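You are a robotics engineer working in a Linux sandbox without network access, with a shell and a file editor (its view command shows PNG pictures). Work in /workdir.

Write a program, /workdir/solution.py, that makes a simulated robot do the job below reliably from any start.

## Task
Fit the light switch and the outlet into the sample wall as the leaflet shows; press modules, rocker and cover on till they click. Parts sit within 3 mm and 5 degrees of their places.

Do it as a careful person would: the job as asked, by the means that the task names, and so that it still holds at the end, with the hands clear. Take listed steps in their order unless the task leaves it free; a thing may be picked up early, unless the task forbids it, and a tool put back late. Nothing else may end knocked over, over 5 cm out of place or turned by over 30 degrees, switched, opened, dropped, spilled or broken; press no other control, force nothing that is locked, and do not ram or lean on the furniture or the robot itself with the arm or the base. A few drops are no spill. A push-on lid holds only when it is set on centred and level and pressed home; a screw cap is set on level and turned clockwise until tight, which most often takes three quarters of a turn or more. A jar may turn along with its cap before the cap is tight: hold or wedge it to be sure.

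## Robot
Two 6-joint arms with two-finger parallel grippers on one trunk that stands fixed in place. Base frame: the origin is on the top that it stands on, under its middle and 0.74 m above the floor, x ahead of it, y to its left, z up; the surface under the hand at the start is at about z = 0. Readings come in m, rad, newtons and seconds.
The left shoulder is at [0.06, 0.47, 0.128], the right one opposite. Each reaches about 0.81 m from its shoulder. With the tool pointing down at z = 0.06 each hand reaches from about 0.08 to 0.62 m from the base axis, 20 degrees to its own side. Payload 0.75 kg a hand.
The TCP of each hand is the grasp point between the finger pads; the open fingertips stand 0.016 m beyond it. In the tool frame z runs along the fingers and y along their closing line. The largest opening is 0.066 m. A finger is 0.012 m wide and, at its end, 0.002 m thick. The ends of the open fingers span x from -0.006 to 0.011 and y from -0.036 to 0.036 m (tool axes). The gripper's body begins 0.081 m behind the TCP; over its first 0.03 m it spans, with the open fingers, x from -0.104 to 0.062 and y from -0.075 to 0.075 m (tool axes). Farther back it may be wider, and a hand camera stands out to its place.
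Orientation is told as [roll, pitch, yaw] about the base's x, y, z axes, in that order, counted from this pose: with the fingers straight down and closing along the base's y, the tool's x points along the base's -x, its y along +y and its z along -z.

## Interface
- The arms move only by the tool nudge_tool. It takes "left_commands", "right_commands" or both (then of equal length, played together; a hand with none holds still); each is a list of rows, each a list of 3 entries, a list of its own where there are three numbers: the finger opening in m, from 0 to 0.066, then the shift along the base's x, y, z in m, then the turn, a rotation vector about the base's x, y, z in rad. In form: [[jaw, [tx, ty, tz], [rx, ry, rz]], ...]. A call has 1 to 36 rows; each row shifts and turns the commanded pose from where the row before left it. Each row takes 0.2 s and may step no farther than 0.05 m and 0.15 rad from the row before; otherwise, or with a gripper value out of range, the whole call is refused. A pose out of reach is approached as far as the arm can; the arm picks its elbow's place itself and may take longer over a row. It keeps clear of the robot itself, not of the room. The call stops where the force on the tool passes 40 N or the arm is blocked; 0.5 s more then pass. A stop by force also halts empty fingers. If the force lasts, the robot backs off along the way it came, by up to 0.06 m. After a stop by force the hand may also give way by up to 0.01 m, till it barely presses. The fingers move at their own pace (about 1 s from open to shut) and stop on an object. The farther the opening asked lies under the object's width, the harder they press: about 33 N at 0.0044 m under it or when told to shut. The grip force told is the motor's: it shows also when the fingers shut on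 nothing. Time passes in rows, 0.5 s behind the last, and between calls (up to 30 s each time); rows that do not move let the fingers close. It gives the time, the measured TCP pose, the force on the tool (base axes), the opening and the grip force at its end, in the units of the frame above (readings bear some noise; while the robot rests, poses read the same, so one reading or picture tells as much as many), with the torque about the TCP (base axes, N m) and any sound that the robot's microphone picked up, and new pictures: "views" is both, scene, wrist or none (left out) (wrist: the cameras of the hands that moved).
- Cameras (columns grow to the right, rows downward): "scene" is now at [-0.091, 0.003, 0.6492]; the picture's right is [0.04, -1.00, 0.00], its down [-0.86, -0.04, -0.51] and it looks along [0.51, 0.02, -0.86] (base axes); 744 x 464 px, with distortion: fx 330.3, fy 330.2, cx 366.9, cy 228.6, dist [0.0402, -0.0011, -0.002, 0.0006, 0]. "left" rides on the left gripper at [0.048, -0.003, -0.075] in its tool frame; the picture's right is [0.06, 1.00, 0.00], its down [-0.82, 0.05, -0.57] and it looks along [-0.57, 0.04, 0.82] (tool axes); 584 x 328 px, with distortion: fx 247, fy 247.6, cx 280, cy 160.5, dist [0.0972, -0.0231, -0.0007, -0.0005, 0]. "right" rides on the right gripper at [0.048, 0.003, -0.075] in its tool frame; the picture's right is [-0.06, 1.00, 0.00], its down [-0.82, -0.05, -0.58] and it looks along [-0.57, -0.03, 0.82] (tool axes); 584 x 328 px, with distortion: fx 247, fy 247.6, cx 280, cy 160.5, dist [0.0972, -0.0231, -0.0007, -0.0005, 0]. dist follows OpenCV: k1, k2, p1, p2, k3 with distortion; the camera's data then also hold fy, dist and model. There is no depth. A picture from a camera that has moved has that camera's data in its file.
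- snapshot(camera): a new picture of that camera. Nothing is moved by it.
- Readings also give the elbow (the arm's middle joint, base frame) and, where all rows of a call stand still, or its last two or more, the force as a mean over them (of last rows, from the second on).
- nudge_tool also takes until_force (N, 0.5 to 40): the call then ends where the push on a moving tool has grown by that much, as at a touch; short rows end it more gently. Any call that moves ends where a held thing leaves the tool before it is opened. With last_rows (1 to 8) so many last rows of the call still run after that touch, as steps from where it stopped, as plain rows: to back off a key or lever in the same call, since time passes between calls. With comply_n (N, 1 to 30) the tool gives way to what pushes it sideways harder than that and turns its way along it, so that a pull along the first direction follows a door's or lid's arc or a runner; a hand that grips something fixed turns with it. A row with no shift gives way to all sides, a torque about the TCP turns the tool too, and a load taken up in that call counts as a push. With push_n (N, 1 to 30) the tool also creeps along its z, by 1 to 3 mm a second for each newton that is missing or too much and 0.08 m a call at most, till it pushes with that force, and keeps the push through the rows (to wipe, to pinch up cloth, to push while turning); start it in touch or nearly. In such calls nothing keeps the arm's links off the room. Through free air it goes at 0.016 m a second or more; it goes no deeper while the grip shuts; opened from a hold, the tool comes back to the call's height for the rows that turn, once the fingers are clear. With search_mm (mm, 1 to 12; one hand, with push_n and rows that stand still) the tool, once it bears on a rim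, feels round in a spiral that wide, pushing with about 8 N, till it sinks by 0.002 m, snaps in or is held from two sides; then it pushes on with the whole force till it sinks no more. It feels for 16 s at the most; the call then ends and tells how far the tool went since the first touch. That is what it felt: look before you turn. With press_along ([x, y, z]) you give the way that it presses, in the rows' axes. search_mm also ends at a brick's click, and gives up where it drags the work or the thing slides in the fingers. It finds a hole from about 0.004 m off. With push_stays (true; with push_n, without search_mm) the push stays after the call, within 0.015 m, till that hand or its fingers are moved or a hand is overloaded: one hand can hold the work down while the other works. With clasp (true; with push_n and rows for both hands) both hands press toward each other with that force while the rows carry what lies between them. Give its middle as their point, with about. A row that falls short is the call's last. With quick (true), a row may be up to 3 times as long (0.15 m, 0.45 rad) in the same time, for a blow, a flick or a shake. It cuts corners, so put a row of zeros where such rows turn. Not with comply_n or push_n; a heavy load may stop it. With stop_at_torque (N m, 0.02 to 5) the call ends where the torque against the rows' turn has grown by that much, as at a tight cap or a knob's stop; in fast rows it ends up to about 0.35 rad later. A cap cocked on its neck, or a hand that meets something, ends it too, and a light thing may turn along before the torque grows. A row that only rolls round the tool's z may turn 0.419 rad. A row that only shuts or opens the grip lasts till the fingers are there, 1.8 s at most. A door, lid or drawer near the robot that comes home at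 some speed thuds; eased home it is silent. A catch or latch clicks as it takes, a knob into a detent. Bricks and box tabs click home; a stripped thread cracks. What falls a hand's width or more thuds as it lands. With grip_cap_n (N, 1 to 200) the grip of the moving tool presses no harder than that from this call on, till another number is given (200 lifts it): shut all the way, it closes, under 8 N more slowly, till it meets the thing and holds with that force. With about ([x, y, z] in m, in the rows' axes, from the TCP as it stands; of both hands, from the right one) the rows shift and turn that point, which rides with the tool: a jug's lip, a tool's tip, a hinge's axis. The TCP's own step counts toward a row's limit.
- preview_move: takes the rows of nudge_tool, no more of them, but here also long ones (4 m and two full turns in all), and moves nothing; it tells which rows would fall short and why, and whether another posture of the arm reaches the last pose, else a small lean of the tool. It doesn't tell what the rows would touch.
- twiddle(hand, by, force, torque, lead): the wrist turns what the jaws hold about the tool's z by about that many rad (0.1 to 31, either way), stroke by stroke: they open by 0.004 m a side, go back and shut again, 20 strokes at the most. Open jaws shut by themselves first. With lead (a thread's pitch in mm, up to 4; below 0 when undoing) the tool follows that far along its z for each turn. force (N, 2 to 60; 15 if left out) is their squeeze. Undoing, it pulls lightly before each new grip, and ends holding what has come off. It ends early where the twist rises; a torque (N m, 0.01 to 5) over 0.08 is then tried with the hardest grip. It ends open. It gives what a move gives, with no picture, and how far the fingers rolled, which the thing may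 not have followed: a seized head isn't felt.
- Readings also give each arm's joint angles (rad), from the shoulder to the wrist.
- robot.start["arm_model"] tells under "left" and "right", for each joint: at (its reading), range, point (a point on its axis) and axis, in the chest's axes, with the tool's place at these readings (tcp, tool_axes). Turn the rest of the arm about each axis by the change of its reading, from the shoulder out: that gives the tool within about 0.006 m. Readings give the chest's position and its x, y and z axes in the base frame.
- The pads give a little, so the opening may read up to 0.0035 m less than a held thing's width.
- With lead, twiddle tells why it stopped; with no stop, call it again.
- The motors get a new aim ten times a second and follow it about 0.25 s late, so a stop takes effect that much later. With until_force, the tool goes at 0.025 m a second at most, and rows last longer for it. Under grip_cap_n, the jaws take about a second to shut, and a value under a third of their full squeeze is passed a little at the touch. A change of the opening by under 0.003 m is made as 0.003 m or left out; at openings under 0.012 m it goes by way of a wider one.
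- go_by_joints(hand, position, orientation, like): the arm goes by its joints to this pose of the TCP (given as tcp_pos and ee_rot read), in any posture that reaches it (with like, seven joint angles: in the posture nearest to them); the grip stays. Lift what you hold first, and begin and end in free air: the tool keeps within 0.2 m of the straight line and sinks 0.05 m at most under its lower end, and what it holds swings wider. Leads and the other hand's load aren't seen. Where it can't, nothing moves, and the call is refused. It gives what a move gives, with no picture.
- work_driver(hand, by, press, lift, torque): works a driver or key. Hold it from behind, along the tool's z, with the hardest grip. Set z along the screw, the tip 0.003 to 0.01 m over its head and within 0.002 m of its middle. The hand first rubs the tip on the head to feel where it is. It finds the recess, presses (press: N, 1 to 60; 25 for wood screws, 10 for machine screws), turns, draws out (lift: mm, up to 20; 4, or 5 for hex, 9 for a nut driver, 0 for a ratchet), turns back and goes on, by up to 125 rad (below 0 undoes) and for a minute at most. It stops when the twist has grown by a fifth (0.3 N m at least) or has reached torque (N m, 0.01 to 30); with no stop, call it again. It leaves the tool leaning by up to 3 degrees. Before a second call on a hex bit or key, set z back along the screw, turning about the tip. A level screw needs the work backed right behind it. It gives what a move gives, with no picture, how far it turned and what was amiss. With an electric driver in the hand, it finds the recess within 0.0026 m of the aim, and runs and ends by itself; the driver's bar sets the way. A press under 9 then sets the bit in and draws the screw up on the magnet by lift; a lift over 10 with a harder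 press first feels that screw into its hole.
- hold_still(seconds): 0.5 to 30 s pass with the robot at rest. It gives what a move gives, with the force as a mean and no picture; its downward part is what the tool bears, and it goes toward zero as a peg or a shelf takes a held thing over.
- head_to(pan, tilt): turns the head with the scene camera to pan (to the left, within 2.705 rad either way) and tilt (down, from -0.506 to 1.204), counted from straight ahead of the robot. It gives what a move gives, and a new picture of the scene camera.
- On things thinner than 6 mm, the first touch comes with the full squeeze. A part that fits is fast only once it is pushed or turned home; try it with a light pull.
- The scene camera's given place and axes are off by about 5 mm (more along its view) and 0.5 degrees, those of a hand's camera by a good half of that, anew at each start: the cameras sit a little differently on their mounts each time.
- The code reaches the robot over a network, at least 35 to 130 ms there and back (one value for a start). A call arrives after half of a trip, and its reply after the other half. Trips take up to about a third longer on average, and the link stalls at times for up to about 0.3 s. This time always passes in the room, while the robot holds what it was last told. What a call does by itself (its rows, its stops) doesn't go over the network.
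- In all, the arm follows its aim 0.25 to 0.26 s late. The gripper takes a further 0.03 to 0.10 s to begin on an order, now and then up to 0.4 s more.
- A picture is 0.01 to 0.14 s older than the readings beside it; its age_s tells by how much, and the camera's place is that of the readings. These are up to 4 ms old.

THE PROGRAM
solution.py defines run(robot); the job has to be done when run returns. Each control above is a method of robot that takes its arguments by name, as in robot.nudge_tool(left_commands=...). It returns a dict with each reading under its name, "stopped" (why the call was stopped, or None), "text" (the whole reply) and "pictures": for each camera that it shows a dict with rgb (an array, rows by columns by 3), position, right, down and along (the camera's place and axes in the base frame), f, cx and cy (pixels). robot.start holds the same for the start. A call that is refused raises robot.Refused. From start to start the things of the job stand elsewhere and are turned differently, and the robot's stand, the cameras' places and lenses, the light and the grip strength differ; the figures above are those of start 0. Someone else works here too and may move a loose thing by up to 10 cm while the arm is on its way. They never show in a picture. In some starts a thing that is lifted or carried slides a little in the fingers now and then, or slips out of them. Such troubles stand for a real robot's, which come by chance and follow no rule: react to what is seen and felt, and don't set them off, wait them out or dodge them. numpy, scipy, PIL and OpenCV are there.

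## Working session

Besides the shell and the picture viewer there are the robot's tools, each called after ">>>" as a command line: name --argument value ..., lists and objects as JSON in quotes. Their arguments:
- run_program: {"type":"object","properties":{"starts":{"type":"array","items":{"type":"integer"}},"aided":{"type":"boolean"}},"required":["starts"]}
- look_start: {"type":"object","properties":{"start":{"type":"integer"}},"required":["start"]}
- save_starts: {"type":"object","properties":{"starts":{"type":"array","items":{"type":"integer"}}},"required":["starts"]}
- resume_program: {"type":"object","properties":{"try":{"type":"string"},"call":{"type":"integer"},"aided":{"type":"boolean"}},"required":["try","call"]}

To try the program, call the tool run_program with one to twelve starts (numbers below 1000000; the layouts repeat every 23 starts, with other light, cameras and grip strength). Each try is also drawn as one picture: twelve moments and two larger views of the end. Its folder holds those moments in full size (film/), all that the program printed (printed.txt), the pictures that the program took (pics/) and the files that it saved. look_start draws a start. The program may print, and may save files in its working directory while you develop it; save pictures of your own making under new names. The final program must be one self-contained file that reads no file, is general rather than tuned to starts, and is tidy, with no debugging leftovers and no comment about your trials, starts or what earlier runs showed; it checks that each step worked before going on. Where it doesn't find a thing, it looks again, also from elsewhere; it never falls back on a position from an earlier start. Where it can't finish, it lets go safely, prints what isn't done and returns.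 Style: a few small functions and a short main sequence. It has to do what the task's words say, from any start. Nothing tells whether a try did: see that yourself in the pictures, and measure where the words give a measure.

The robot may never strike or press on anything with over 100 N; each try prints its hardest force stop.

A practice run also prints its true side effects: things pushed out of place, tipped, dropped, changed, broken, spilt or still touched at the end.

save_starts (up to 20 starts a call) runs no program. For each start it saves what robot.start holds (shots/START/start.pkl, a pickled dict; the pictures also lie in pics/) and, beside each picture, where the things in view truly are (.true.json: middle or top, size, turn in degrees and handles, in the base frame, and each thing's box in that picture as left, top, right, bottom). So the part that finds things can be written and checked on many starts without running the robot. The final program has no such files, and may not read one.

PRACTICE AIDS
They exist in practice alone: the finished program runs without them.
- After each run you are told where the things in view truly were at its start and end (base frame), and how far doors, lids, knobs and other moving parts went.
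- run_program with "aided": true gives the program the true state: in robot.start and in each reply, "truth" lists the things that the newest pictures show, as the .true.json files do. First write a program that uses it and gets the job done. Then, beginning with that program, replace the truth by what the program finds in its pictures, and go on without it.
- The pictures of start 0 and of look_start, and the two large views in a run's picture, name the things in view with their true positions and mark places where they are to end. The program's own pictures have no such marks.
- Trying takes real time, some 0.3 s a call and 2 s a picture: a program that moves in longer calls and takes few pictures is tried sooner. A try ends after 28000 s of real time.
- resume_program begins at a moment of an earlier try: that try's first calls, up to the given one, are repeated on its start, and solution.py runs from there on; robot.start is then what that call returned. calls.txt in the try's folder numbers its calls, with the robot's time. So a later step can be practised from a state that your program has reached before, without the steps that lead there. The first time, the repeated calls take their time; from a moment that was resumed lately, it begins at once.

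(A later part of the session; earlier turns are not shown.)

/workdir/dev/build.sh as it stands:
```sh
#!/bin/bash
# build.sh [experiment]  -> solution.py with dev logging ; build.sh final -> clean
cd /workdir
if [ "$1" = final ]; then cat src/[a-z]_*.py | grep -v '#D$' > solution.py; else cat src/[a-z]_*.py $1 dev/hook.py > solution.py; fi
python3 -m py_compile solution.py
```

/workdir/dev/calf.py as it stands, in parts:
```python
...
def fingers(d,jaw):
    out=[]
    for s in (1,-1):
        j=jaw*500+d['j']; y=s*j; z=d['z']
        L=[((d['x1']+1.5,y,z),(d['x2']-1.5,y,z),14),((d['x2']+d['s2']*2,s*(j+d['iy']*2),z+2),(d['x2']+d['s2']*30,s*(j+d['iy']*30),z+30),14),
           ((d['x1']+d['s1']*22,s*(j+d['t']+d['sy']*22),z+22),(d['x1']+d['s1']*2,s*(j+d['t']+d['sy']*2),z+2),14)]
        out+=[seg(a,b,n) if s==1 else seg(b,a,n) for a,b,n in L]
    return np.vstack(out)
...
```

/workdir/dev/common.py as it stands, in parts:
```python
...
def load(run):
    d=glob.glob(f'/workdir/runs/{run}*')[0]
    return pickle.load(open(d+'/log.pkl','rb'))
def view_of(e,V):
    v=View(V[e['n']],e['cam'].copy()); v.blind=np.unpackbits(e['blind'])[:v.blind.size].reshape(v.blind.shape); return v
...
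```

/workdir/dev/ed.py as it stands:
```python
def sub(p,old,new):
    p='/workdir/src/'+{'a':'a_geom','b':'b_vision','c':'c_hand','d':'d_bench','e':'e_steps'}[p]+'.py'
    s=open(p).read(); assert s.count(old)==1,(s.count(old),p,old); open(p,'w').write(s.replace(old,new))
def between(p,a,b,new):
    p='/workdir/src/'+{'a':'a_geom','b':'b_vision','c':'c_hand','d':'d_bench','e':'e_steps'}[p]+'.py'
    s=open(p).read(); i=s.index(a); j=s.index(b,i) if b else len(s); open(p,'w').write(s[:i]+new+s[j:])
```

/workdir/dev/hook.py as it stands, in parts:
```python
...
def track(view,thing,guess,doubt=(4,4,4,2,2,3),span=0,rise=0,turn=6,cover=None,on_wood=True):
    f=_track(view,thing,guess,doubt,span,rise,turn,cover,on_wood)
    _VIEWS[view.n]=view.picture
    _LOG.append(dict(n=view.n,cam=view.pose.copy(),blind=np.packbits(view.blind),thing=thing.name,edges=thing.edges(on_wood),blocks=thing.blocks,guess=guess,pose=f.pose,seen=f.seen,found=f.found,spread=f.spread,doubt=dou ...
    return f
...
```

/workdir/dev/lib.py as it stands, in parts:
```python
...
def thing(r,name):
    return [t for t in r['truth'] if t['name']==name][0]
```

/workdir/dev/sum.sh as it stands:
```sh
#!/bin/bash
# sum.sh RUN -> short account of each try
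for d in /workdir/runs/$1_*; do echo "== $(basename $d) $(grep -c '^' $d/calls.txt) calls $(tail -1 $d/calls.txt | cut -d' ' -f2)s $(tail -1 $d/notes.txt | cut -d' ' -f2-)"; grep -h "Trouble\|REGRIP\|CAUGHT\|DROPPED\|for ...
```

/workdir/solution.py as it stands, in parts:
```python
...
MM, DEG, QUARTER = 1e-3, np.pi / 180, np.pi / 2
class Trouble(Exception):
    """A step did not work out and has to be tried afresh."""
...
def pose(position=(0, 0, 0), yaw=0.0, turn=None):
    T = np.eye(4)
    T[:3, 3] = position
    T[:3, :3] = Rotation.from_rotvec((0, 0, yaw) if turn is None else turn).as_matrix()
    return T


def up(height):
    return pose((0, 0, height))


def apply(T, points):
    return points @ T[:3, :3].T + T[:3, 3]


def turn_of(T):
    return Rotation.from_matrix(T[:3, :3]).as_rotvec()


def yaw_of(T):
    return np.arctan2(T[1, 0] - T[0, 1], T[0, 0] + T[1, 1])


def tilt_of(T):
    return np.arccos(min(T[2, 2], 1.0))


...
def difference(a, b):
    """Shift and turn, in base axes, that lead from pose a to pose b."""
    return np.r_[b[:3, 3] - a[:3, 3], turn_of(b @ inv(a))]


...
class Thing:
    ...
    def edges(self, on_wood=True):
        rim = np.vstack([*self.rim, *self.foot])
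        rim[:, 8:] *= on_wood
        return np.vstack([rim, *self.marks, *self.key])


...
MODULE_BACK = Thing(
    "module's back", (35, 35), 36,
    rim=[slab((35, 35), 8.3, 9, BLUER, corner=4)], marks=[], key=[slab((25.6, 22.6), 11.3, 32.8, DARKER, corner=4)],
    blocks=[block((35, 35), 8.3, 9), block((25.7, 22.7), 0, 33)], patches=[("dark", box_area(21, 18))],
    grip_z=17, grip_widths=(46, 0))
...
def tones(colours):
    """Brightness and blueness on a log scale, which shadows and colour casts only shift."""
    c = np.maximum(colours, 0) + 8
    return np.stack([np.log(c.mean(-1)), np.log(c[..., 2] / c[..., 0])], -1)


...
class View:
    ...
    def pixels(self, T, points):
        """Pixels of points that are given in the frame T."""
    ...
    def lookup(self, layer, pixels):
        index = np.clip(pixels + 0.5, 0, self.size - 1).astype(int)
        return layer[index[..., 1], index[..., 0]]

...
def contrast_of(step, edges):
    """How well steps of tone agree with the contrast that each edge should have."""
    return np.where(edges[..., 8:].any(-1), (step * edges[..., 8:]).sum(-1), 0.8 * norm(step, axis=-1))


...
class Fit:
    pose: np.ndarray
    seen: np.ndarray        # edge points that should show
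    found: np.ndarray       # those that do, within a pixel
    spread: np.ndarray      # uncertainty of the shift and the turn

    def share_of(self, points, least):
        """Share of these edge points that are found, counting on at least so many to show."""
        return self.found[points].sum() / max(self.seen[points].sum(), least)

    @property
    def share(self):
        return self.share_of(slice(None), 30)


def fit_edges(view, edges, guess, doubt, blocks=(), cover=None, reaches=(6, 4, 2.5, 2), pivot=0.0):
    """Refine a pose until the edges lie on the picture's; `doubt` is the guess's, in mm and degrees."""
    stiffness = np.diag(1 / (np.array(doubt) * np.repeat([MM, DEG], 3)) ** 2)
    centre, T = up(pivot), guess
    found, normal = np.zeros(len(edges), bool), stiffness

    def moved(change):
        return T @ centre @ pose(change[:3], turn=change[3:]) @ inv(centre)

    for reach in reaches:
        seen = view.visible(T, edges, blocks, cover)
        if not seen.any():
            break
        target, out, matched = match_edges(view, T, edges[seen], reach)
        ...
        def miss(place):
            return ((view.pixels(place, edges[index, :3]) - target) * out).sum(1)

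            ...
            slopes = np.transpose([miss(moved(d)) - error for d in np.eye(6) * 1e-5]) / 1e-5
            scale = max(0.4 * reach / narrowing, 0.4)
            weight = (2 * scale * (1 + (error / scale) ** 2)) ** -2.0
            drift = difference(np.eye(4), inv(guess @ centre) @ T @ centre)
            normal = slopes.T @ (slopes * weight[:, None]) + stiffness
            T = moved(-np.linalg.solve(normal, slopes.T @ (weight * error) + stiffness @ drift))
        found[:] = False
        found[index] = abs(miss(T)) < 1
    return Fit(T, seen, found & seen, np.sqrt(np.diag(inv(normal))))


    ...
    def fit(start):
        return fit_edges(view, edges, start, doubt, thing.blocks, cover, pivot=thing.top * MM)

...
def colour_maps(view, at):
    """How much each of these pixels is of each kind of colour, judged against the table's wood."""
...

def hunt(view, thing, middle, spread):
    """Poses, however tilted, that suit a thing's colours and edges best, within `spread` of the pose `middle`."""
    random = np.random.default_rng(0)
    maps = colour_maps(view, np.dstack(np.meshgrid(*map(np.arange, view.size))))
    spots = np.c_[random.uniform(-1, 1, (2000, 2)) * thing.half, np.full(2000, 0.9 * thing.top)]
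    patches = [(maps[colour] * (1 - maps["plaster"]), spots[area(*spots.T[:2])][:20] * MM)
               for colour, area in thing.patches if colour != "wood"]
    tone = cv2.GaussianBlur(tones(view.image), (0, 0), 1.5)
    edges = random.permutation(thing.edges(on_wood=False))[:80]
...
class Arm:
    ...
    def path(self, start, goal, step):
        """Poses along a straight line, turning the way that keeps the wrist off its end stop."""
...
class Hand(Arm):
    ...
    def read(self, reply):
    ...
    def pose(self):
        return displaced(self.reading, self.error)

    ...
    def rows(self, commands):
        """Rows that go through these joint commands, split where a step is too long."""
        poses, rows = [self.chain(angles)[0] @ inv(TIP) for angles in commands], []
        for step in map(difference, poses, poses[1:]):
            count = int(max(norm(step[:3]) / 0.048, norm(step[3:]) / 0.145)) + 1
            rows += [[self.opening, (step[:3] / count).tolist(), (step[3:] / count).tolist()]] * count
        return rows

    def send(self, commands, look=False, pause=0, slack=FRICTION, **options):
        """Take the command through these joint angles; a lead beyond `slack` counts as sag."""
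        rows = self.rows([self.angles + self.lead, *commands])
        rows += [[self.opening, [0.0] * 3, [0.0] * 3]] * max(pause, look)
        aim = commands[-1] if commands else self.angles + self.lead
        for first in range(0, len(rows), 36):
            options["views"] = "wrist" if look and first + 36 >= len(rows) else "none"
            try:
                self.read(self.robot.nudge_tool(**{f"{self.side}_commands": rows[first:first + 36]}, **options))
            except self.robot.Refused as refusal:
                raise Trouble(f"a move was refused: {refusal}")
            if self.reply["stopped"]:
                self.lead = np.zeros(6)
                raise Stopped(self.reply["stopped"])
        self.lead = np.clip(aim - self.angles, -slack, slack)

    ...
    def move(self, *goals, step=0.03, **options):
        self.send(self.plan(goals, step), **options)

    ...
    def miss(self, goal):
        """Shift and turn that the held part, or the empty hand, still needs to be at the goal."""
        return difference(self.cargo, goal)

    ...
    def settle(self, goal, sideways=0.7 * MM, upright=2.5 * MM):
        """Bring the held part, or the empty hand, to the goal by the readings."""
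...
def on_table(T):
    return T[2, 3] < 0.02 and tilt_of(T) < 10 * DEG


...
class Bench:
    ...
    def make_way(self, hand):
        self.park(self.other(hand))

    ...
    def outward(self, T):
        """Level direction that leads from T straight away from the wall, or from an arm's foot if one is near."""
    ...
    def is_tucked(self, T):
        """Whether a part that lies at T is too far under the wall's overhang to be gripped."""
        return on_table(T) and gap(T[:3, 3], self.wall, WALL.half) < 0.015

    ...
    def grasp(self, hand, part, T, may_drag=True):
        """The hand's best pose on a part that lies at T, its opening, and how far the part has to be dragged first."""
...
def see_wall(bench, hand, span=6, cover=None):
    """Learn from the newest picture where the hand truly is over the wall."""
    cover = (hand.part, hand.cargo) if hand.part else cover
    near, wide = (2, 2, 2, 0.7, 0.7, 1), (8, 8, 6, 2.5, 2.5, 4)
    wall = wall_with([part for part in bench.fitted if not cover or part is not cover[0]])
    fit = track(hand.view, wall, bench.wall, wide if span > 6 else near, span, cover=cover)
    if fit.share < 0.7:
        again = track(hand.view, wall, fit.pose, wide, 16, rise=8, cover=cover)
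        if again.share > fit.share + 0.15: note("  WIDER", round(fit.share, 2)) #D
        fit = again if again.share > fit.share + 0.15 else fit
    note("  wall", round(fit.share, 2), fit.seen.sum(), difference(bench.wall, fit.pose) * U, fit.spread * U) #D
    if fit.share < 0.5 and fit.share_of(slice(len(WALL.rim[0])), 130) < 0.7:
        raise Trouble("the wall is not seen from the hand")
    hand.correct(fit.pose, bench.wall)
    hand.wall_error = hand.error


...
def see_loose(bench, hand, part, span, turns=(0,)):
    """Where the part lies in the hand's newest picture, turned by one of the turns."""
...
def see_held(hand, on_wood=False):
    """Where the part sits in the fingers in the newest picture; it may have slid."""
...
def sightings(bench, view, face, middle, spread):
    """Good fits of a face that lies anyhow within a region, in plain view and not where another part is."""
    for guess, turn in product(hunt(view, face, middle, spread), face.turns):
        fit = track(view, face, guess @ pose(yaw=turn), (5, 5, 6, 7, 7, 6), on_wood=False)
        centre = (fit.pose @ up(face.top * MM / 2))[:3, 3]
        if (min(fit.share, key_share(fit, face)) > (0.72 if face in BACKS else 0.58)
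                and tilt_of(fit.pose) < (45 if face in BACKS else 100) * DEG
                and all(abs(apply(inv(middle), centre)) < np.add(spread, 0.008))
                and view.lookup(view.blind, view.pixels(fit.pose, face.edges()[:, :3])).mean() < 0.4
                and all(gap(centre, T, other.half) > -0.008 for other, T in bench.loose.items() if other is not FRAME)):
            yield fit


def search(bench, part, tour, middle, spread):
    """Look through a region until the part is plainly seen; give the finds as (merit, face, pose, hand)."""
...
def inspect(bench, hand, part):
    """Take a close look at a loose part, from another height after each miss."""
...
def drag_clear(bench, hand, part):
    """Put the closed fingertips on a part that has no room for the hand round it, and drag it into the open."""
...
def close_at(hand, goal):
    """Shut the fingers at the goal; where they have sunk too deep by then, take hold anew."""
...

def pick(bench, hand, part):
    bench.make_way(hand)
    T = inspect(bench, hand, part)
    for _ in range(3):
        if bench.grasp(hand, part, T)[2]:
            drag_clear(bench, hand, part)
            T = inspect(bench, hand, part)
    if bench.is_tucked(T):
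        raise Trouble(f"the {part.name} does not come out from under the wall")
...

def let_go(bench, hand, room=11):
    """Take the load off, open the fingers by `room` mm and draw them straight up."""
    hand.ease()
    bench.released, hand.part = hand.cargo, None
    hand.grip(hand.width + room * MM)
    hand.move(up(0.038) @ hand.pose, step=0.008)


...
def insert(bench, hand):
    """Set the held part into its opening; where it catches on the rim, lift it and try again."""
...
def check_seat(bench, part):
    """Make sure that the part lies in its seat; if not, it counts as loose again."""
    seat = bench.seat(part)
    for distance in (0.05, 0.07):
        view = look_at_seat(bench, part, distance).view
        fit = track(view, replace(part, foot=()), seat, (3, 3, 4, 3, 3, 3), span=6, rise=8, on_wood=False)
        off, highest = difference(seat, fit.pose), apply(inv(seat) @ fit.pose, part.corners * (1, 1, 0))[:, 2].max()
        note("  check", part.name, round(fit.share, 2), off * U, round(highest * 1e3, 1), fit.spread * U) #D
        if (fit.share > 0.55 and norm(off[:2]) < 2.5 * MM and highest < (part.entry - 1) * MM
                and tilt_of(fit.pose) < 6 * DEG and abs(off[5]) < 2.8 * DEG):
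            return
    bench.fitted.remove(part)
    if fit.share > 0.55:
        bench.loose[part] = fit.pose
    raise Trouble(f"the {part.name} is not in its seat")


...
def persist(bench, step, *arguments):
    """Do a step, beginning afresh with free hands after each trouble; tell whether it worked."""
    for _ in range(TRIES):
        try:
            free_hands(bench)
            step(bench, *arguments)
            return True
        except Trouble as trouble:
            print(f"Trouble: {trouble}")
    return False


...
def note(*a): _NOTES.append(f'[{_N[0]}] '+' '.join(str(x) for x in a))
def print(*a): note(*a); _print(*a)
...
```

>>> run_program --starts '[39,9,7,52,54,55,56,57,58,59,60,61]'

```text
start 39: the program ran to its end; ended at 377 s after 283 calls; force stops 0; side effects: none; picture: runs/044_start39/film.png
truly, at the start (base frame, m): double frame middle [0.204, 0.328, 0.005], turned 84.0 degrees; switch module middle [0.388, 0.261, 0.018], turned -75.0 degrees; outlet module middle [0.346, -0.213, 0.018], turned -137.0 degrees; switch rocker middle [0.134, -0.192, 0.005], turned -11.0 degrees; outlet cover middle [0.216, -0.331, 0.01], turned -71.0 degrees; switch and outlet leaflet middle [0.555, 0.054, 0.133], turned -90.0 degrees; new cartridge middle [0.25, -0.54, 0.032], turned -90.0 degrees
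truly, at the end (base frame, m): double frame middle [0.3, 0.05, 0.059], turned 90.0 degrees; outlet module middle [0.3, 0.015, 0.044], turned -91.0 degrees; switch rocker middle [0.3, 0.086, 0.062], turned -90.0 degrees; outlet cover middle [0.3, 0.015, 0.057], turned -91.0 degrees; new cartridge middle [0.25, -0.54, 0.032], turned -90.0 degrees
Trouble: the outlet module is not where it was seen
All parts are fitted and home.

start 9: the program ran to its end; ended at 430 s after 315 calls; force stops 0; side effects: none; picture: runs/044_start9/film.png
truly, at the start (base frame, m): double frame middle [0.079, 0.207, 0.005], turned 60.0 degrees; switch module middle [0.221, 0.261, 0.018], turned 60.0 degrees; outlet module middle [0.066, -0.263, 0.018], turned -5.0 degrees; switch rocker middle [0.305, -0.031, 0.005], turned 125.0 degrees; outlet cover middle [0.3, -0.256, 0.01], turned -106.0 degrees; switch and outlet leaflet middle [0.47, -0.07, 0.133], turned -87.0 degrees
truly, at the end (base frame, m): double frame middle [0.2, -0.05, 0.059], turned 90.0 degrees; switch module middle [0.2, -0.014, 0.044], turned 91.0 degrees; outlet module middle [0.2, -0.085, 0.044], turned -90.0 degrees; switch rocker middle [0.2, -0.014, 0.062], turned -89.0 degrees; outlet cover middle [0.2, -0.085, 0.057], turned -90.0 degrees; new cartridge middle [0.15, -0.64, 0.032], turned -90.0 degrees; switch and outlet leaflet middle [0.474, -0.07, 0.133], turned -87.0 degrees
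All parts are fitted and home.

start 7: the program ran to its end; ended at 413 s after 339 calls; force stops 0; side effects: none; picture: runs/044_start7/film.png
truly, at the start (base frame, m): double frame middle [0.356, 0.316, 0.005], turned 36.0 degrees; switch module middle [0.095, -0.075, 0.018], turned 10.0 degrees; outlet module middle [0.262, -0.223, 0.018], turned 84.0 degrees; switch rocker middle [0.351, 0.019, 0.005], turned 24.0 degrees; outlet cover middle [0.206, -0.355, 0.01], turned -56.0 degrees; switch and outlet leaflet middle [0.529, -0.058, 0.133], turned -92.0 degrees
truly, at the end (base frame, m): double frame middle [0.25, 0.0, 0.059], turned 90.0 degrees; outlet module middle [0.25, -0.036, 0.044], turned 90.0 degrees; switch rocker middle [0.25, 0.036, 0.062], turned 90.0 degrees; outlet cover middle [0.25, -0.035, 0.057], turned -90.0 degrees; new cartridge middle [0.2, -0.59, 0.032], turned -90.0 degrees; switch and outlet leaflet middle [0.529, -0.058, 0.133], turned -92.0 degrees
Trouble: the frame is not where it was seen
All parts are fitted and home.

start 52: the program ran to its end; ended at 378 s after 296 calls; force stops 0; side effects: none; picture: runs/044_start52/film.png
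truly, at the start (base frame, m): double frame middle [0.147, 0.268, 0.005], turned 164.0 degrees; switch module middle [0.442, 0.309, 0.018], turned -149.0 degrees; outlet module middle [0.328, -0.165, 0.018], turned -70.0 degrees; switch rocker middle [0.165, -0.118, 0.005], turned -12.0 degrees; outlet cover middle [0.208, -0.253, 0.01], turned 143.0 degrees; switch and outlet leaflet middle [0.575, 0.004, 0.133], turned -92.0 degrees
truly, at the end (base frame, m): double frame middle [0.3, 0.05, 0.059], turned -90.0 degrees; outlet module middle [0.3, 0.014, 0.044], turned -90.0 degrees; switch rocker middle [0.3, 0.086, 0.062], turned -90.0 degrees; outlet cover middle [0.3, 0.015, 0.057], turned 89.0 degrees; new cartridge middle [0.25, -0.54, 0.032], turned -90.0 degrees
All parts are fitted and home.

start 54: the program ran to its end; ended at 501 s after 325 calls; force stops 0; side effects: none; picture: runs/044_start54/film.png
truly, at the start (base frame, m): double frame middle [0.216, 0.288, 0.005], turned 93.0 degrees; switch module middle [0.434, 0.293, 0.018], turned 51.0 degrees; outlet module middle [0.335, -0.198, 0.018], turned -173.0 degrees; switch rocker middle [0.099, -0.134, 0.005], turned 28.0 degrees; outlet cover middle [0.204, -0.326, 0.01], turned -110.0 degrees; switch and outlet leaflet middle [0.553, -0.02, 0.133], turned -82.0 degrees
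truly, at the end (base frame, m): double frame middle [0.3, 0.05, 0.059], turned 90.0 degrees; outlet module middle [0.3, 0.014, 0.044], turned -91.0 degrees; switch rocker middle [0.3, 0.086, 0.062], turned 90.0 degrees; outlet cover middle [0.3, 0.015, 0.057], turned -91.0 degrees; new cartridge middle [0.25, -0.54, 0.032], turned -90.0 degrees
Trouble: stopped in row 3 (left hand): the held thing left the tool; the commanded pose is now the measured one
Trouble: stopped in row 15 (right hand): the held thing left the tool; the commanded pose is now the measured one
All parts are fitted and home.

start 55: the program ran to its end; ended at 400 s after 288 calls; force stops 0; side effects: none; picture: runs/044_start55/film.png
truly, at the start (base frame, m): double frame middle [0.079, 0.207, 0.005], turned 60.0 degrees; switch module middle [0.221, 0.26, 0.018], turned 60.0 degrees; outlet module middle [0.066, -0.263, 0.018], turned -5.0 degrees; switch rocker middle [0.305, -0.031, 0.005], turned 125.0 degrees; outlet cover middle [0.3, -0.256, 0.01], turned -106.0 degrees; switch and outlet leaflet middle [0.47, -0.07, 0.133], turned -87.0 degrees
truly, at the end (base frame, m): double frame middle [0.2, -0.05, 0.059], turned 90.0 degrees; switch module middle [0.2, -0.015, 0.044], turned 90.0 degrees; outlet module middle [0.2, -0.086, 0.044], turned -89.0 degrees; switch rocker middle [0.2, -0.014, 0.062], turned -90.0 degrees; outlet cover middle [0.2, -0.085, 0.057], turned -90.0 degrees; new cartridge middle [0.15, -0.64, 0.032], turned -90.0 degrees; switch and outlet leaflet middle [0.474, -0.07, 0.133], turned -87.0 degrees
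All parts are fitted and home.

start 56: the program ran to its end; ended at 366 s after 284 calls; force stops 0; side effects: none; picture: runs/044_start56/film.png
truly, at the start (base frame, m): double frame middle [0.173, 0.213, 0.005], turned -11.0 degrees; switch module middle [0.362, 0.189, 0.018], turned -26.0 degrees; outlet module middle [0.358, -0.374, 0.018], turned -149.0 degrees; switch rocker middle [0.301, -0.272, 0.005], turned -11.0 degrees; outlet cover middle [0.206, -0.28, 0.01], turned -21.0 degrees; switch and outlet leaflet middle [0.58, -0.146, 0.133], turned -90.0 degrees
truly, at the end (base frame, m): double frame middle [0.3, -0.05, 0.059], turned 90.0 degrees; switch rocker middle [0.3, -0.014, 0.062], turned 90.0 degrees; outlet cover middle [0.3, -0.085, 0.057], turned 90.0 degrees; new cartridge middle [0.25, -0.64, 0.032], turned -90.0 degrees; switch and outlet leaflet middle [0.58, -0.146, 0.133], turned -90.0 degrees
All parts are fitted and home.

start 57: the program ran to its end; ended at 508 s after 362 calls; force stops 0; side effects: none; picture: runs/044_start57/film.png
truly, at the start (base frame, m): double frame middle [0.127, 0.25, 0.005], turned 90.0 degrees; switch module middle [0.282, 0.218, 0.018], turned -115.0 degrees; outlet module middle [0.313, -0.296, 0.018], turned 165.0 degrees; switch rocker middle [0.107, -0.313, 0.005], turned -91.0 degrees; outlet cover middle [0.171, -0.229, 0.01], turned 119.0 degrees; switch and outlet leaflet middle [0.471, -0.033, 0.133], turned -91.0 degrees
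truly, at the end (base frame, m): double frame middle [0.2, -0.05, 0.059], turned 90.0 degrees; switch module middle [0.2, -0.015, 0.044], turned -90.0 degrees; outlet module middle [0.2, -0.086, 0.044], turned -90.0 degrees; switch rocker middle [0.2, -0.014, 0.062], turned -90.0 degrees; outlet cover middle [0.2, -0.085, 0.057], turned 89.0 degrees; new cartridge middle [0.15, -0.64, 0.032], turned -90.0 degrees; switch and outlet leaflet middle [0.471, -0.033, 0.133], turned -91.0 degrees
Trouble: stopped in row 1 (right hand): the held thing left the tool; the commanded pose is now the measured one
All parts are fitted and home.

start 58: the program ran to its end; ended at 369 s after 279 calls; force stops 0; side effects: none; picture: runs/044_start58/film.png
truly, at the start (base frame, m): double frame middle [0.136, 0.255, 0.005], turned -115.0 degrees; switch module middle [0.326, 0.247, 0.018], turned 98.0 degrees; outlet module middle [0.023, -0.143, 0.018], turned -108.0 degrees; switch rocker middle [0.201, -0.383, 0.005], turned -66.0 degrees; outlet cover middle [0.238, -0.191, 0.01], turned 67.0 degrees; switch and outlet leaflet middle [0.519, 0.121, 0.133], turned -92.0 degrees
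truly, at the end (base frame, m): double frame middle [0.25, 0.0, 0.059], turned -90.0 degrees; switch module middle [0.25, 0.036, 0.044], turned 91.0 degrees; outlet module middle [0.25, -0.035, 0.044], turned -90.0 degrees; switch rocker middle [0.25, 0.036, 0.062], turned -89.0 degrees; outlet cover middle [0.25, -0.035, 0.057], turned 90.0 degrees; new cartridge middle [0.2, -0.59, 0.032], turned -90.0 degrees; switch and outlet leaflet middle [0.519, 0.121, 0.133], turned -92.0 degrees
All parts are fitted and home.

start 59: the program ran to its end; ended at 446 s after 307 calls; force stops 0; side effects: none; picture: runs/044_start59/film.png
truly, at the start (base frame, m): double frame middle [0.165, 0.176, 0.005], turned 113.0 degrees; switch module middle [0.367, 0.202, 0.018], turned 17.0 degrees; outlet module middle [0.344, -0.358, 0.018], turned 107.0 degrees; switch rocker middle [0.313, -0.232, 0.005], turned 179.0 degrees; outlet cover middle [0.201, -0.279, 0.01], turned -59.0 degrees; switch and outlet leaflet middle [0.538, -0.121, 0.133], turned -96.0 degrees; new cartridge middle [0.25, -0.64, 0.032], turned -90.0 degrees
truly, at the end (base frame, m): double frame middle [0.3, -0.05, 0.059], turned -90.0 degrees; switch rocker middle [0.3, -0.014, 0.062], turned 90.0 degrees; outlet cover middle [0.3, -0.085, 0.057], turned -90.0 degrees; new cartridge middle [0.25, -0.64, 0.032], turned -90.0 degrees; switch and outlet leaflet middle [0.538, -0.121, 0.133], turned -96.0 degrees
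Trouble: stopped in row 5 (right hand): the held thing left the tool; the commanded pose is now the measured one
All parts are fitted and home.

start 60: the program ran to its end; ended at 350 s after 267 calls; force stops 1, the hardest at 40 N; side effects: none; picture: runs/044_start60/film.png
truly, at the start (base frame, m): double frame middle [0.153, 0.237, 0.005], turned -88.0 degrees; switch module middle [0.347, 0.149, 0.018], turned -114.0 degrees; outlet module middle [0.203, -0.244, 0.018], turned 34.0 degrees; switch rocker middle [0.116, -0.031, 0.005], turned 80.0 degrees; outlet cover middle [0.372, -0.371, 0.01], turned 61.0 degrees; switch and outlet leaflet middle [0.567, 0.004, 0.133], turned -90.0 degrees; new cartridge middle [0.25, -0.64, 0.032], turned -90.0 degrees
truly, at the end (base frame, m): double frame middle [0.3, -0.05, 0.059], turned -90.0 degrees; switch rocker middle [0.3, -0.014, 0.062], turned 90.0 degrees; outlet cover middle [0.3, -0.085, 0.057], turned 90.0 degrees; new cartridge middle [0.25, -0.64, 0.032], turned -90.0 degrees
Trouble: the switch module is not where it was seen
Trouble: stopped in row 3 (right hand): the force on the tool passed its limit at 40 N (the readings are from after the stop); the commanded pose is now the measured one
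All parts are fitted and home.

start 61: the program ran to its end; ended at 744 s after 470 calls; force stops 0; side effects: none; picture: runs/044_start61/film.png
truly, at the start (base frame, m): double frame middle [0.273, 0.478, 0.005], turned -21.0 degrees; switch module middle [0.419, 0.459, 0.018], turned 163.0 degrees; outlet module middle [0.259, -0.182, 0.018], turned 87.0 degrees; switch rocker middle [0.345, -0.082, 0.005], turned -118.0 degrees; outlet cover middle [0.137, -0.15, 0.01], turned -74.0 degrees; switch and outlet leaflet middle [0.557, 0.126, 0.133], turned -94.0 degrees
truly, at the end (base frame, m): double frame middle [0.3, 0.15, 0.059], turned -89.0 degrees; switch rocker middle [0.3, 0.186, 0.062], turned -89.0 degrees; outlet cover middle [0.3, 0.115, 0.057], turned -89.0 degrees; new cartridge middle [0.25, -0.44, 0.032], turned -90.0 degrees; mixer tap leaflet middle [0.559, -0.65, 0.133], turned -90.0 degrees; switch and outlet leaflet middle [0.557, 0.126, 0.133], turned -94.0 degrees
Trouble: stopped in row 5 (right hand): the held thing left the tool; the commanded pose is now the measured one
Trouble: stopped in row 4 (left hand): the held thing left the tool; the commanded pose is now the measured one
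Trouble: stopped in row 3 (left hand): the held thing left the tool; the commanded pose is now the measured one
Trouble: stopped in row 14 (left hand): the held thing left the tool; the commanded pose is now the measured one
All parts are fitted and home.
```

```bash
cd /workdir && cp -r src /tmp/src_044 && W=150 dev/sum.sh 044 | grep -v "thud" ; grep -B14 -A12 "passed its limit" runs/044_start60/notes.txt | cut -c1-170 | head -60
```

```text
== 044_start39 283 calls 376.9s real 319 cpu 24
[13] Trouble: the outlet module is not where it was seen
== 044_start52 296 calls 377.9s real 310 cpu 21
[20]   REGRIP [ 0.67 -0.21  1.37 -0.07 -0.33  0.15]
== 044_start54 325 calls 501.3s real 432 cpu 79
[9] DROPPED switch module [436.82 294.06  84.96]
[29]   REGRIP [ 0.3  -0.45  1.42 -0.24  0.18 -0.09]
[37] DROPPED rocker [155.21  -5.87  83.21]
[53]   REGRIP [ 0.34  1.58  1.77  0.11  0.14 -0.1 ]
== 044_start55 288 calls 400.4s real 314 cpu 19
== 044_start56 284 calls 366.3s real 302 cpu 18
[25]   REGRIP [ 0.32  0.25  1.47  0.22 -0.16 -0.19]
== 044_start57 362 calls 508.4s real 428 cpu 51
[15] DROPPED outlet module [ 306.18 -299.02    6.66]
[32] CAUGHT frame [ -4.17   2.47 -11.34   1.83   2.46  -0.08]
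[33] CAUGHT frame [-5.11  3.2  -7.75  1.7   3.41 -0.29]
[34] CAUGHT frame [-9.12  1.41 -6.24  1.32  2.67 -1.39]
== 044_start58 279 calls 369.4s real 305 cpu 20
[20]   REGRIP [ 0.14 -1.25  1.63 -0.01  0.09 -0.  ]
[27]   REGRIP [ 0.25  0.82  1.52  0.13 -0.14 -0.02]
[38] CAUGHT cover [  0.3   -0.01 -11.63   0.44   0.37   0.3 ]
== 044_start59 307 calls 446.1s real 390 cpu 52
[16] DROPPED outlet module [ 346.79 -354.24   17.83]
== 044_start60 267 calls 349.9s real 298 cpu 26
[7] Trouble: the switch module is not where it was seen
[38]   !! right None stopped in row 3 (right hand): the force on the tool passed its limit at 40 N (the readings are from after the stop); the command
[38] Trouble: stopped in row 3 (right hand): the force on the tool passed its limit at 40 N (the readings are from after the stop); the commanded pose
[38] DROPPED rocker [299.01 -13.91  64.35]
== 044_start61 470 calls 744.3s real 611 cpu 130
[15] DROPPED outlet module [ 260.74 -178.11   19.3 ]
[28] DROPPED outlet module [228.84 -49.07  84.14]
[37] DROPPED outlet module [228.2  -42.28  86.55]
[55] DROPPED frame [303.26 162.62  81.88]
[88] CAUGHT cover [  0.39   0.28 -12.7   -0.49  -0.33  -0.31]
== 044_start7 339 calls 412.8s real 351 cpu 24
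[20] Trouble: the frame is not where it was seen
[32]   REGRIP [ 2.57 -0.4   2.66 -0.28 -0.34  0.03]
[43] CAUGHT cover [ 0.45  0.13 -6.94  1.55 -0.49 -0.14]
[44] CAUGHT cover [  0.51   0.81 -12.93   1.15  -0.97  -0.32]
== 044_start9 315 calls 429.8s real 363 cpu 22
[39] CAUGHT cover [ 0.54  0.5  -8.04  1.2  -0.33  0.24]
[40] CAUGHT cover [-0.04 -0.49 -6.62  2.13 -0.14  0.25]
[41] CAUGHT cover [  0.26  -0.25 -13.15   1.    -0.77  -0.35]
[34]   way out [-0.  0. -0.]
[35]   held 1.0 [-0.33 -0.07  0.09 -0.31  0.63 -0.05] [-0.39 -0.07 -4.85]
[36]   held 0.95 [-0.03 -0.03 -0.04 -0.06 -0.09 -0.03] [-0.42 -0.11 -4.89]
[36]   wall 0.96 302 [ 0.7   0.    0.32  0.2  -0.34 -0.07] [0.06 0.07 0.12 0.13 0.07 0.05]
[37]   held 0.98 [0.01 0.05 0.03 0.18 0.45 0.03] [-0.41 -0.06 -4.86]
[37]     settle 1 [-0.39 -0.63 -0.39 -0.01 -0.08 -0.09]
[38]   held 0.93 [-0.01  0.02  0.03  0.17  0.02  0.04] [-0.42 -0.04 -4.83]
[38]   wall 0.94 128 [ 0.39 -0.19 -0.33  0.31  0.12 -0.05] [0.14 0.13 0.14 0.14 0.12 0.11]
[38]     off [ 0.2  -1.02 -0.66  0.32 -0.13 -0.17]
[38]     settle 8 [ 0.14  0.31 -1.33  1.01 -0.25 -0.06]
[38]     lower [ -0.66  -0.49 -12.83   1.01  -0.25  -0.06] [-2.6, -5.8, 0.4] 4
[38]     lower [ 0.36  0.3  -9.6   1.53 -0.65 -0.04] [-4.5, -9.2, 0.6] 3
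[38]     wiggle [0.61 0.13 6.96] [3.24 4.24 0.03] [ 0.71 -0.71  0.  ] [-2.1, -4.2, 1.6] -1
[38]     wiggle [ 0.65 -0.77  5.85] [3.24 4.13 0.09] [ 0.71 -0.71  0.  ] [1.0, 4.3, 8.3] 1
[38]   !! right None stopped in row 3 (right hand): the force on the tool passed its limit at 40 N (the readings are from after the stop); the commanded pose is now the m
[38] Trouble: stopped in row 3 (right hand): the force on the tool passed its limit at 40 N (the readings are from after the stop); the commanded pose is now the measured
[38] DROPPED rocker [299.01 -13.91  64.35]
[39]   wall 0.97 180 [-0.17 -0.2   0.09 -0.15 -0.4  -0.29] [0.12 0.12 0.19 0.16 0.14 0.1 ]
[39]   check rocker 1.0 [0.45 0.04 2.6  0.23 0.37 0.38] 2.9 [0.3  0.07 0.25 0.67 0.84 0.21]
[40]   wall 0.97 173 [ 0.19 -0.24  0.21 -0.08  0.11  0.1 ] [0.12 0.12 0.18 0.15 0.13 0.1 ]
[40]     settle 5 [ 0.79  0.36  1.27  0.24 -0.21 -0.12]
[40]     lower [-0.61 -1.64 -8.4  -0.1   0.18 -0.12] [-2.1, -4.4, 1.1] 9
[40]     lower [-0.92 -0.8  -7.72  0.07  0.18 -0.12] [-1.4, -4.5, 0.6] 13
[40]     lower [ 0.11  0.77 -3.97  0.65 -0.32 -0.13] [-3.3, -8.0, 0.0] 10
[40]     lower [-0.12  0.25 -3.66  0.59 -0.21 -0.13] [-1.3, -4.7, 1.3] 13
[40]     lower [-0.18 -0.02 -1.97  0.71 -0.33  0.1 ] [-2.9, -6.8, 2.9] 12
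[40]     lower [-0.14 -0.36 -1.96  0.54 -0.45  0.16] [-5.0, -9.8, 2.4] 16
[40]     lower [-0.13 -0.36 -1.86  0.54 -0.45  0.28] [0.8, -0.6, 8.6] 20
```

```bash
cd /workdir && grep "^\[\(39\|40\|41\|42\)\]" runs/044_start9/notes.txt | grep -v "  wall" | cut -c1-140 | head -70
```

```text
[39]   held 0.85 [ 0.12  0.14  0.58  0.96 -0.7  -0.15] [  1.11   0.22 -13.09]
[39]     off [-0.39  0.1  -0.33 -0.4  -1.12  0.07]
[39]     settle 2 [-0.28  0.28  0.55  0.12  0.08  0.1 ]
[39]     lower [  0.01   0.36 -16.86   0.29  -0.1    0.17] [0.2, 0.2, 2.6] 7
[39]     lower [ -0.02  -0.47 -15.46   0.23  -0.04   0.16] [1.3, 1.0, 3.4] 9
[39]     lower [  0.24   0.82 -11.9    0.83  -0.2   -0.19] [-0.6, -1.7, 1.1] 6
[39]     lower [  0.46   0.58 -10.01   0.95  -0.26  -0.29] [0.0, -0.4, 3.5] 7
[39]     lower [ 0.39  0.91 -9.32  1.01 -0.32 -0.29] [-1.3, -4.2, 4.3] 11
[39]     lower [ 0.4   0.7  -9.02  1.   -0.32 -0.17] [-0.6, -7.2, 7.1] 15
[39]     lower [ 0.51  0.46 -8.03  1.11 -0.32 -0.11] [-3.7, -10.2, 9.0] 17
[39]     lower [ 0.51  0.46 -8.03  1.11 -0.32 -0.11] [-2.0, -10.3, 12.4] 22
[39]     lower [ 0.53  0.51 -8.04  1.21 -0.33  0.13] [-1.8, -9.8, 15.4] 26
[39] CAUGHT cover [ 0.54  0.5  -8.04  1.2  -0.33  0.24]
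[39]     settle 0 [ 0.55  0.35 -1.86  0.28 -0.16  0.23]
[40]   held 0.92 [ 0.36 -0.05 -0.05 -0.44 -0.43  0.13] [  1.47   0.17 -13.14]
[40]     off [ 0.61 -0.61 -2.43 -0.16  0.34  0.12]
[40]     settle 1 [ 0.25 -0.25 -2.94 -0.03  0.45  0.01]
[40]     lower [ -0.22  -1.59 -23.02  -0.31   0.57  -0.07] [-1.4, -2.8, 1.1] 12
[40]     lower [ -0.64  -0.39 -21.75   0.09   0.63  -0.04] [-1.6, -6.4, -0.9] 14
[40]     lower [  0.33   1.07 -18.41   0.83   0.28  -0.09] [-2.3, -4.2, -0.7] 10
[40]     lower [ -0.35  -0.75 -18.47   0.37   0.45  -0.01] [-0.8, -0.5, 1.6] 15
[40]     lower [  0.36  -0.   -16.01   0.89   0.22  -0.03] [-2.6, -5.7, -0.5] 13
[40]     lower [ -0.04  -0.56 -15.2    0.77   0.22  -0.04] [-1.0, -3.4, 0.8] 16
[40]     lower [  0.65  -0.22 -12.63   1.05   0.05   0.05] [-1.7, -4.3, -0.8] 16
[40]     lower [ -0.    -0.32 -12.12   1.05   0.16   0.04] [-0.5, -1.5, 4.0] 20
[40]     lower [-0.27 -0.37 -9.65  1.35  0.28 -0.05] [-1.1, -2.7, 2.2] 18
[40]     lower [ 0.15  0.22 -6.78  1.75  0.05 -0.01] [-1.7, -4.7, 0.1] 16
[40]     lower [-0.15 -0.51 -6.68  1.69  0.05 -0.02] [-1.8, -3.1, 4.4] 19
[40]     lower [-0.16 -0.5  -6.58  1.7   0.05 -0.13] [-2.7, -4.6, 4.9] 24
[40]     wiggle [0.2  0.12 6.62] [ 0.01  2.11 -0.42] [ 0.71 -0.71  0.  ] [-1.3, -6.2, 7.2] 24
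[40]     wiggle [ 0.49 -0.03  6.62] [ 0.12  2.13 -0.25] [ 0.71 -0.71  0.  ] [-0.9, -3.7, 11.1] 26
[40] CAUGHT cover [-0.04 -0.49 -6.62  2.13 -0.14  0.25]
[40]     settle 1 [ 0.68 -0.63 -1.94 -0.19 -0.06 -0.27]
[41]   held 0.85 [ 0.06 -0.01 -0.09 -0.24 -0.9  -0.03] [  1.53   0.16 -13.23]
[41]     off [ 1.1   0.01 -1.06 -1.32  0.2  -0.  ]
[41]     settle 2 [ 0.11 -0.32 -3.71 -0.58  0.19  0.06]
[41]     lower [ -0.56  -1.06 -21.42  -0.46   0.13   0.01] [-2.3, -4.6, 0.7] 5
[41]     lower [ -0.94   0.29 -18.86   0.05  -0.1    0.11] [-3.0, -5.4, -0.2] 6
[41]     lower [  0.45   0.81 -15.71   0.52  -0.5   -0.  ] [-4.5, -5.6, -2.4] 4
[41]     lower [  0.22   0.26 -13.02   0.62  -0.62   0.12] [-2.2, -4.4, 2.6] 5
[41]     lower [  0.22   0.16 -13.02   0.62  -0.62   0.12] [-3.8, -5.1, 5.1] 12
[41]     lower [  0.22   0.06 -13.02   0.62  -0.62   0.12] [-3.9, -6.3, 8.9] 16
[41]     wiggle [ 0.24  0.26 13.15] [0.77 1.01 0.35] [ 0.71 -0.71  0.  ] [-1.5, -1.9, 14.0] 14
[41] CAUGHT cover [  0.26  -0.25 -13.15   1.    -0.77  -0.35]
[41]     settle 2 [-0.95  0.27  0.06 -0.19  0.13  0.2 ]
[42]   held 0.81 [ 0.16  0.09  0.37  0.83 -0.86 -0.21] [  1.69   0.25 -12.86]
[42]     off [-0.55  0.26  0.18 -1.   -0.71  0.38]
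[42]     settle 6 [-0.13 -0.06 -2.47 -0.23  0.04  0.18]
[42]     lower [  0.33   0.72 -20.39   0.12   0.1    0.03] [-0.8, -6.2, -0.1] 9
[42]     lower [  0.63   0.43 -18.01   0.36  -0.13  -0.11] [-1.8, -5.4, 0.1] 6
[42]     lower [  0.36  -0.7  -17.49   0.09  -0.01  -0.26] [-1.2, -2.5, 1.4] 12
[42]     lower [ -0.06  -0.27 -15.41   0.37   0.05  -0.18] [-0.5, -2.6, 2.6] 12
[42]     lower [ -0.37  -0.06 -13.83   0.59   0.1   -0.05] [-1.4, -3.1, 1.8] 13
[42]     lower [  0.15   0.46 -10.97   1.04  -0.13   0.05] [-1.1, -3.0, 0.7] 10
[42]     lower [  0.5    0.36 -10.18   1.04  -0.24   0.06] [-1.2, -3.5, 2.5] 14
[42]     lower [ 0.1   0.31 -9.19  1.15 -0.24  0.07] [-0.8, -2.4, 4.2] 15
[42]     lower [ 0.1   0.45 -6.11  1.44 -0.24  0.04] [-1.1, -5.5, 2.5] 13
[42]     lower [ 0.1   0.51 -6.12  1.56 -0.24  0.04] [-3.7, -8.8, 4.6] 17
[42]     lower [ 0.2   0.41 -6.12  1.56 -0.24  0.04] [-1.0, -7.9, 10.1] 22
```

```bash
cd /workdir/dev && python3 - <<'E'
from ed import *
sub('c','''            try:
                self.read(self.robot.nudge_tool(**{f"{self.side}_commands": rows[first:first + 36]}, **options))
            except self.robot.Refused as refusal:
                raise Trouble(f"a move was refused: {refusal}")
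''','''            self.read(self.robot.nudge_tool(**{f"{self.side}_commands": rows[first:first + 36]}, **options))
''')
sub('e','        except Trouble as trouble:','        except (Trouble, bench.robot.Refused) as trouble:')
E
cd .. && dev/build.sh final && awk 'length>120{print FILENAME":"FNR": "length": "$0}' solution.py; python3 -m pyflakes solution.py 2>&1 | head; cat > dev/lint.py <<'E'
import ast,re,collections
s=open('/workdir/solution.py').read(); t=ast.parse(s)
words=collections.Counter(re.findall(r'[A-Za-z_]\w*',s))
for n in ast.walk(t):
    if isinstance(n,(ast.FunctionDef,ast.ClassDef)):
        if words[n.name]<2 and n.name not in('run','__init__'): print('unused def',n.name)
    if isinstance(n,ast.FunctionDef):
        st={x.id for x in ast.walk(n) if isinstance(x,ast.Name) and isinstance(x.ctx,ast.Store)}|{a.arg for a in n.args.args}
        ld={x.id for x in ast.walk(n) if isinstance(x,ast.Name) and isinstance(x.ctx,ast.Load)}
        u=st-ld-{'_','self'}
        if u: print('unused in',n.name,u)
        if n.end_lineno-n.lineno>24: print('long',n.name,n.end_lineno-n.lineno+1)
    if isinstance(n,ast.Name) and isinstance(n.ctx,ast.Store) and n.id.isupper() and words[n.id]<2: print('unused const',n.id)
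    if isinstance(n,ast.Attribute) and isinstance(n.ctx,ast.Store) and not re.search(r'\.'+n.attr+r'\b(?!\s*=[^=])',s): print('attr',n.attr)
    if isinstance(n,ast.AnnAssign) and not re.search(r'\.'+n.target.id+r'\b',s): print('field',n.target.id)
print(len(s.splitlines()),'lines', 'note(' in s, '#D' in s)
E
python3 dev/lint.py
```

```text
solution.py:552: 121:     cloud = np.c_[random.choice(places, count, p=weights / weights.sum()), tilt * np.cos(axis), tilt * np.sin(axis), yaw]
solution.py:993: 121:         options = [pose(place, np.arctan2(outward[1], outward[0])) @ pose(turn=(0, lean * DEG, 0)) @ pose(yaw=turn * DEG)
solution.py:1195: 121:     """Look for a part that has left the fingers: on the wall, in its seat, or wherever something new is on the table."""
python3.13: No module named pyflakes
long fit_edges 30
long hunt 42
long pick 27
field spread
1599 lines False False
```

```bash
cd /workdir/dev && python3 - <<'E'
from ed import *
# Fit without spread
sub('b','''    spread: np.ndarray      # uncertainty of the shift and the turn
''','')
sub('b','''    found, normal = np.zeros(len(edges), bool), stiffness
''','''    found = np.zeros(len(edges), bool)
''')
sub('b','    return Fit(T, seen, found & seen, np.sqrt(np.diag(inv(normal))))','    return Fit(T, seen, found & seen)')
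sub('e',', difference(bench.wall, fit.pose) * U, fit.spread * U) #D',', difference(bench.wall, fit.pose) * U) #D')
sub('e',', round(highest * 1e3, 1), fit.spread * U) #D',', round(highest * 1e3, 1)) #D')
between('b','def hunt(view, thing, middle, spread):',None,'''class Hunt:
    """A search for a thing that may lie anyhow within `spread` of the pose `middle`.

    A guess is a row: the place of the thing's top, its tilt about x and y, and its yaw.
    """

    def __init__(self, view, thing, middle, spread):
        self.view, self.middle, self.spread = view, middle, spread
        self.random = np.random.default_rng(0)
        self.top = np.array((0, 0, thing.top * MM))
        maps = colour_maps(view, np.dstack(np.meshgrid(*map(np.arange, view.size))))
        spots = np.c_[self.random.uniform(-1, 1, (2000, 2)) * thing.half, np.full(2000, 0.9 * thing.top)]
        self.patches = [(maps[colour] * (1 - maps["plaster"]), spots[area(*spots.T[:2])][:20] * MM)
                        for colour, area in thing.patches if colour != "wood"]
        self.tone = cv2.GaussianBlur(tones(view.image), (0, 0), 1.5)
        self.edges = self.random.permutation(thing.edges(on_wood=False))[:80]

    def scatter(self, count):
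        """Random guesses, most of them where the picture has the thing's main colour."""
        random, view = self.random, self.view
        places = apply(self.middle, random.uniform(-1, 1, (10 * count, 3)) * self.spread) + self.top / 2
        likely = cv2.GaussianBlur(self.patches[0][0], (0, 0), 10) * (view.blind == 0) + 1e-9
        weights = view.lookup(likely, view.pixels(up(0), places))
        yaw = random.uniform(0, np.pi, count)
        axis = yaw + QUARTER * random.integers(4, size=count)
        axis += random.normal(size=count) * random.choice([0.05, 1], count)
        tilt = random.random(count) * random.choice([25 * DEG, 100 * DEG], count)
        places = random.choice(places, count, p=weights / weights.sum())
        return np.c_[places, tilt * np.cos(axis), tilt * np.sin(axis), yaw]

    def judge(self, cloud):
        """How well each guess suits the picture's colours and edges."""
        turns = Rotation.from_rotvec(cloud[:, 3:] * (1, 1, 0)) * Rotation.from_rotvec(cloud[:, 3:] * (0, 0, 1))

        def sample(layer, points):
            placed = (points - self.top) @ turns.inv().as_matrix() + cloud[:, None, :3]
            return self.view.lookup(layer, self.view.pixels(up(0), placed))

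        inside, outside = (sample(self.tone, self.edges[:, :3] + np.cross(self.edges[:, 3:6], (0, 0, side * MM)))
                           for side in (-1.6, 1.6))
        contrast = np.clip(contrast_of(inside - outside, self.edges), 0, 0.3).mean(1)
        colours = np.prod([sample(*patch).mean(1) for patch in self.patches], 0)
        within = (abs(apply(inv(self.middle), cloud[:, :3] - turns.apply(self.top / 2))) < self.spread).all(1)
        sight = turns.inv().apply(self.view.pose[:3, 3] - cloud[:, :3])
        return contrast * colours * within * (sight[:, 2] > 0.45 * norm(sight, axis=1))

    def best_poses(self):
        """Keep ever fewer distinct guesses, and better each by ever smaller random steps."""
        cloud = self.scatter(30000)
        for keep, stride in zip(np.geomspace(400, 24, 12).astype(int), np.geomspace(1.2, 0.2, 12)):
            cloud = cloud[np.argsort(-self.judge(cloud))]
            distinct = np.unique(cloud // (0.012, 0.012, 1, 20 * DEG, 20 * DEG, 99), axis=0, return_index=True)[1]
            cloud = cloud[np.sort(distinct)[:keep], None]
            steps = self.random.normal(size=(len(cloud), 24, 6)) * stride * np.repeat((4 * MM, 6 * DEG), 3)
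            cloud = np.hstack([cloud, cloud + steps])
            cloud = cloud[np.arange(len(cloud)), self.judge(cloud.reshape(-1, 6)).reshape(len(cloud), -1).argmax(1)]
        return [pose(guess[:3], turn=(*guess[3:5], 0)) @ pose(-self.top, guess[5]) for guess in cloud]
''')
sub('e','product(hunt(view, face, middle, spread), face.turns)','product(Hunt(view, face, middle, spread).best_poses(), face.turns)')
sub('e','"""Look for a part that has left the fingers: on the wall, in its seat, or wherever something new is on the table."""','"""Look for a part that has left the fingers: on the wall, in its seat, or where something new is on the table."""')
sub('d','''        options = [pose(place, np.arctan2(outward[1], outward[0])) @ pose(turn=(0, lean * DEG, 0)) @ pose(yaw=turn * DEG)
''','''        facing = pose(place, np.arctan2(outward[1], outward[0]))
        options = [facing @ pose(turn=(0, lean * DEG, 0)) @ pose(yaw=turn * DEG)
''')
between('e','def pick(bench, hand, part):','def let_go(','''def take_hold(bench, hand, part):
    """Come down on a loose part, looking again on the way, and grip it; give the pose that it lay in."""
    T = bench.loose[part]
    grasp, hand.opening, _ = bench.grasp(hand, part, T, may_drag=False)
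    over = up((part.top - part.grip_z + 9) * MM / np.cos(tilt_of(grasp)))
    hand.move(T @ grasp @ up(0.045) @ over, T @ grasp @ over, look=True)
    T = see_loose(bench, hand, part, 10)
    hand.settle(T @ grasp @ over, 1 * MM, 4 * MM)
    hand.move(T @ grasp @ up(0.002), step=0.005, look=True)
    T = see_loose(bench, hand, part, 4)
    close_at(hand, T @ grasp)
    bench.handled.add(part)
    del bench.loose[part]
    width = part.grip_widths[round(yaw_of(grasp) / QUARTER) % 2] * MM
    note("  width", hand.width, width, hand.miss(T @ grasp) * U) #D
    if abs(hand.width + 0.001 - width) > 0.003:
        raise Trouble(f"the fingers missed the {part.name}")
    hand.part, hand.held = part, pose((inv(hand.pose) @ T)[:3, 3] * (1, 0, 1), turn=-turn_of(grasp))
    return T


def pick(bench, hand, part):
    """Pick a part up, after dragging it into the open if need be, and see how it sits in the fingers."""
    bench.make_way(hand)
    T = inspect(bench, hand, part)
    for _ in range(3):
        if bench.grasp(hand, part, T)[2]:
            drag_clear(bench, hand, part)
            T = inspect(bench, hand, part)
    if bench.is_tucked(T):
        raise Trouble(f"the {part.name} does not come out from under the wall")
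    T = take_hold(bench, hand, part)
    way_out = bench.way_out(part, T)
    note("  way out", way_out * 1e3) #D
    drawn = [pose(way_out + (0, 0, 0.002)) @ hand.pose] if way_out.any() else []
    hand.move(*drawn, pose(way_out + (0, 0, 0.02)) @ hand.pose, step=0.01, look=True)
    see_held(hand, on_wood=on_table(T))


''')
E
sed -i 's/spread=f.spread,//' hook.py; cd .. && dev/build.sh final && awk 'length>120{print FILENAME":"FNR": "length": "$0}' solution.py; python3 dev/lint.py
cat > /tmp/t5.py <<'E'
import sys; sys.path.insert(0,'/workdir/dev')
from common import *
old={}; exec(''.join(open(f).read() for f in sorted(glob.glob('/tmp/src_044/[ab]_*.py'))),old)
L,V=load('042_start21'); e=[e for e in L if e['n']==26][0]; v=view_of(e,V)
a=old['hunt'](v,MODULE_BACK,pose((0.4,0.12,0.018)),(0.04,0.04,0.024)); b=Hunt(v,MODULE_BACK,pose((0.4,0.12,0.018)),(0.04,0.04,0.024)).best_poses()
print(np.abs(np.array(a)-np.array(b)).max())
E
python3 /tmp/t5.py; dev/build.sh
```

```text
long fit_edges 30
1622 lines False False
0.0
```

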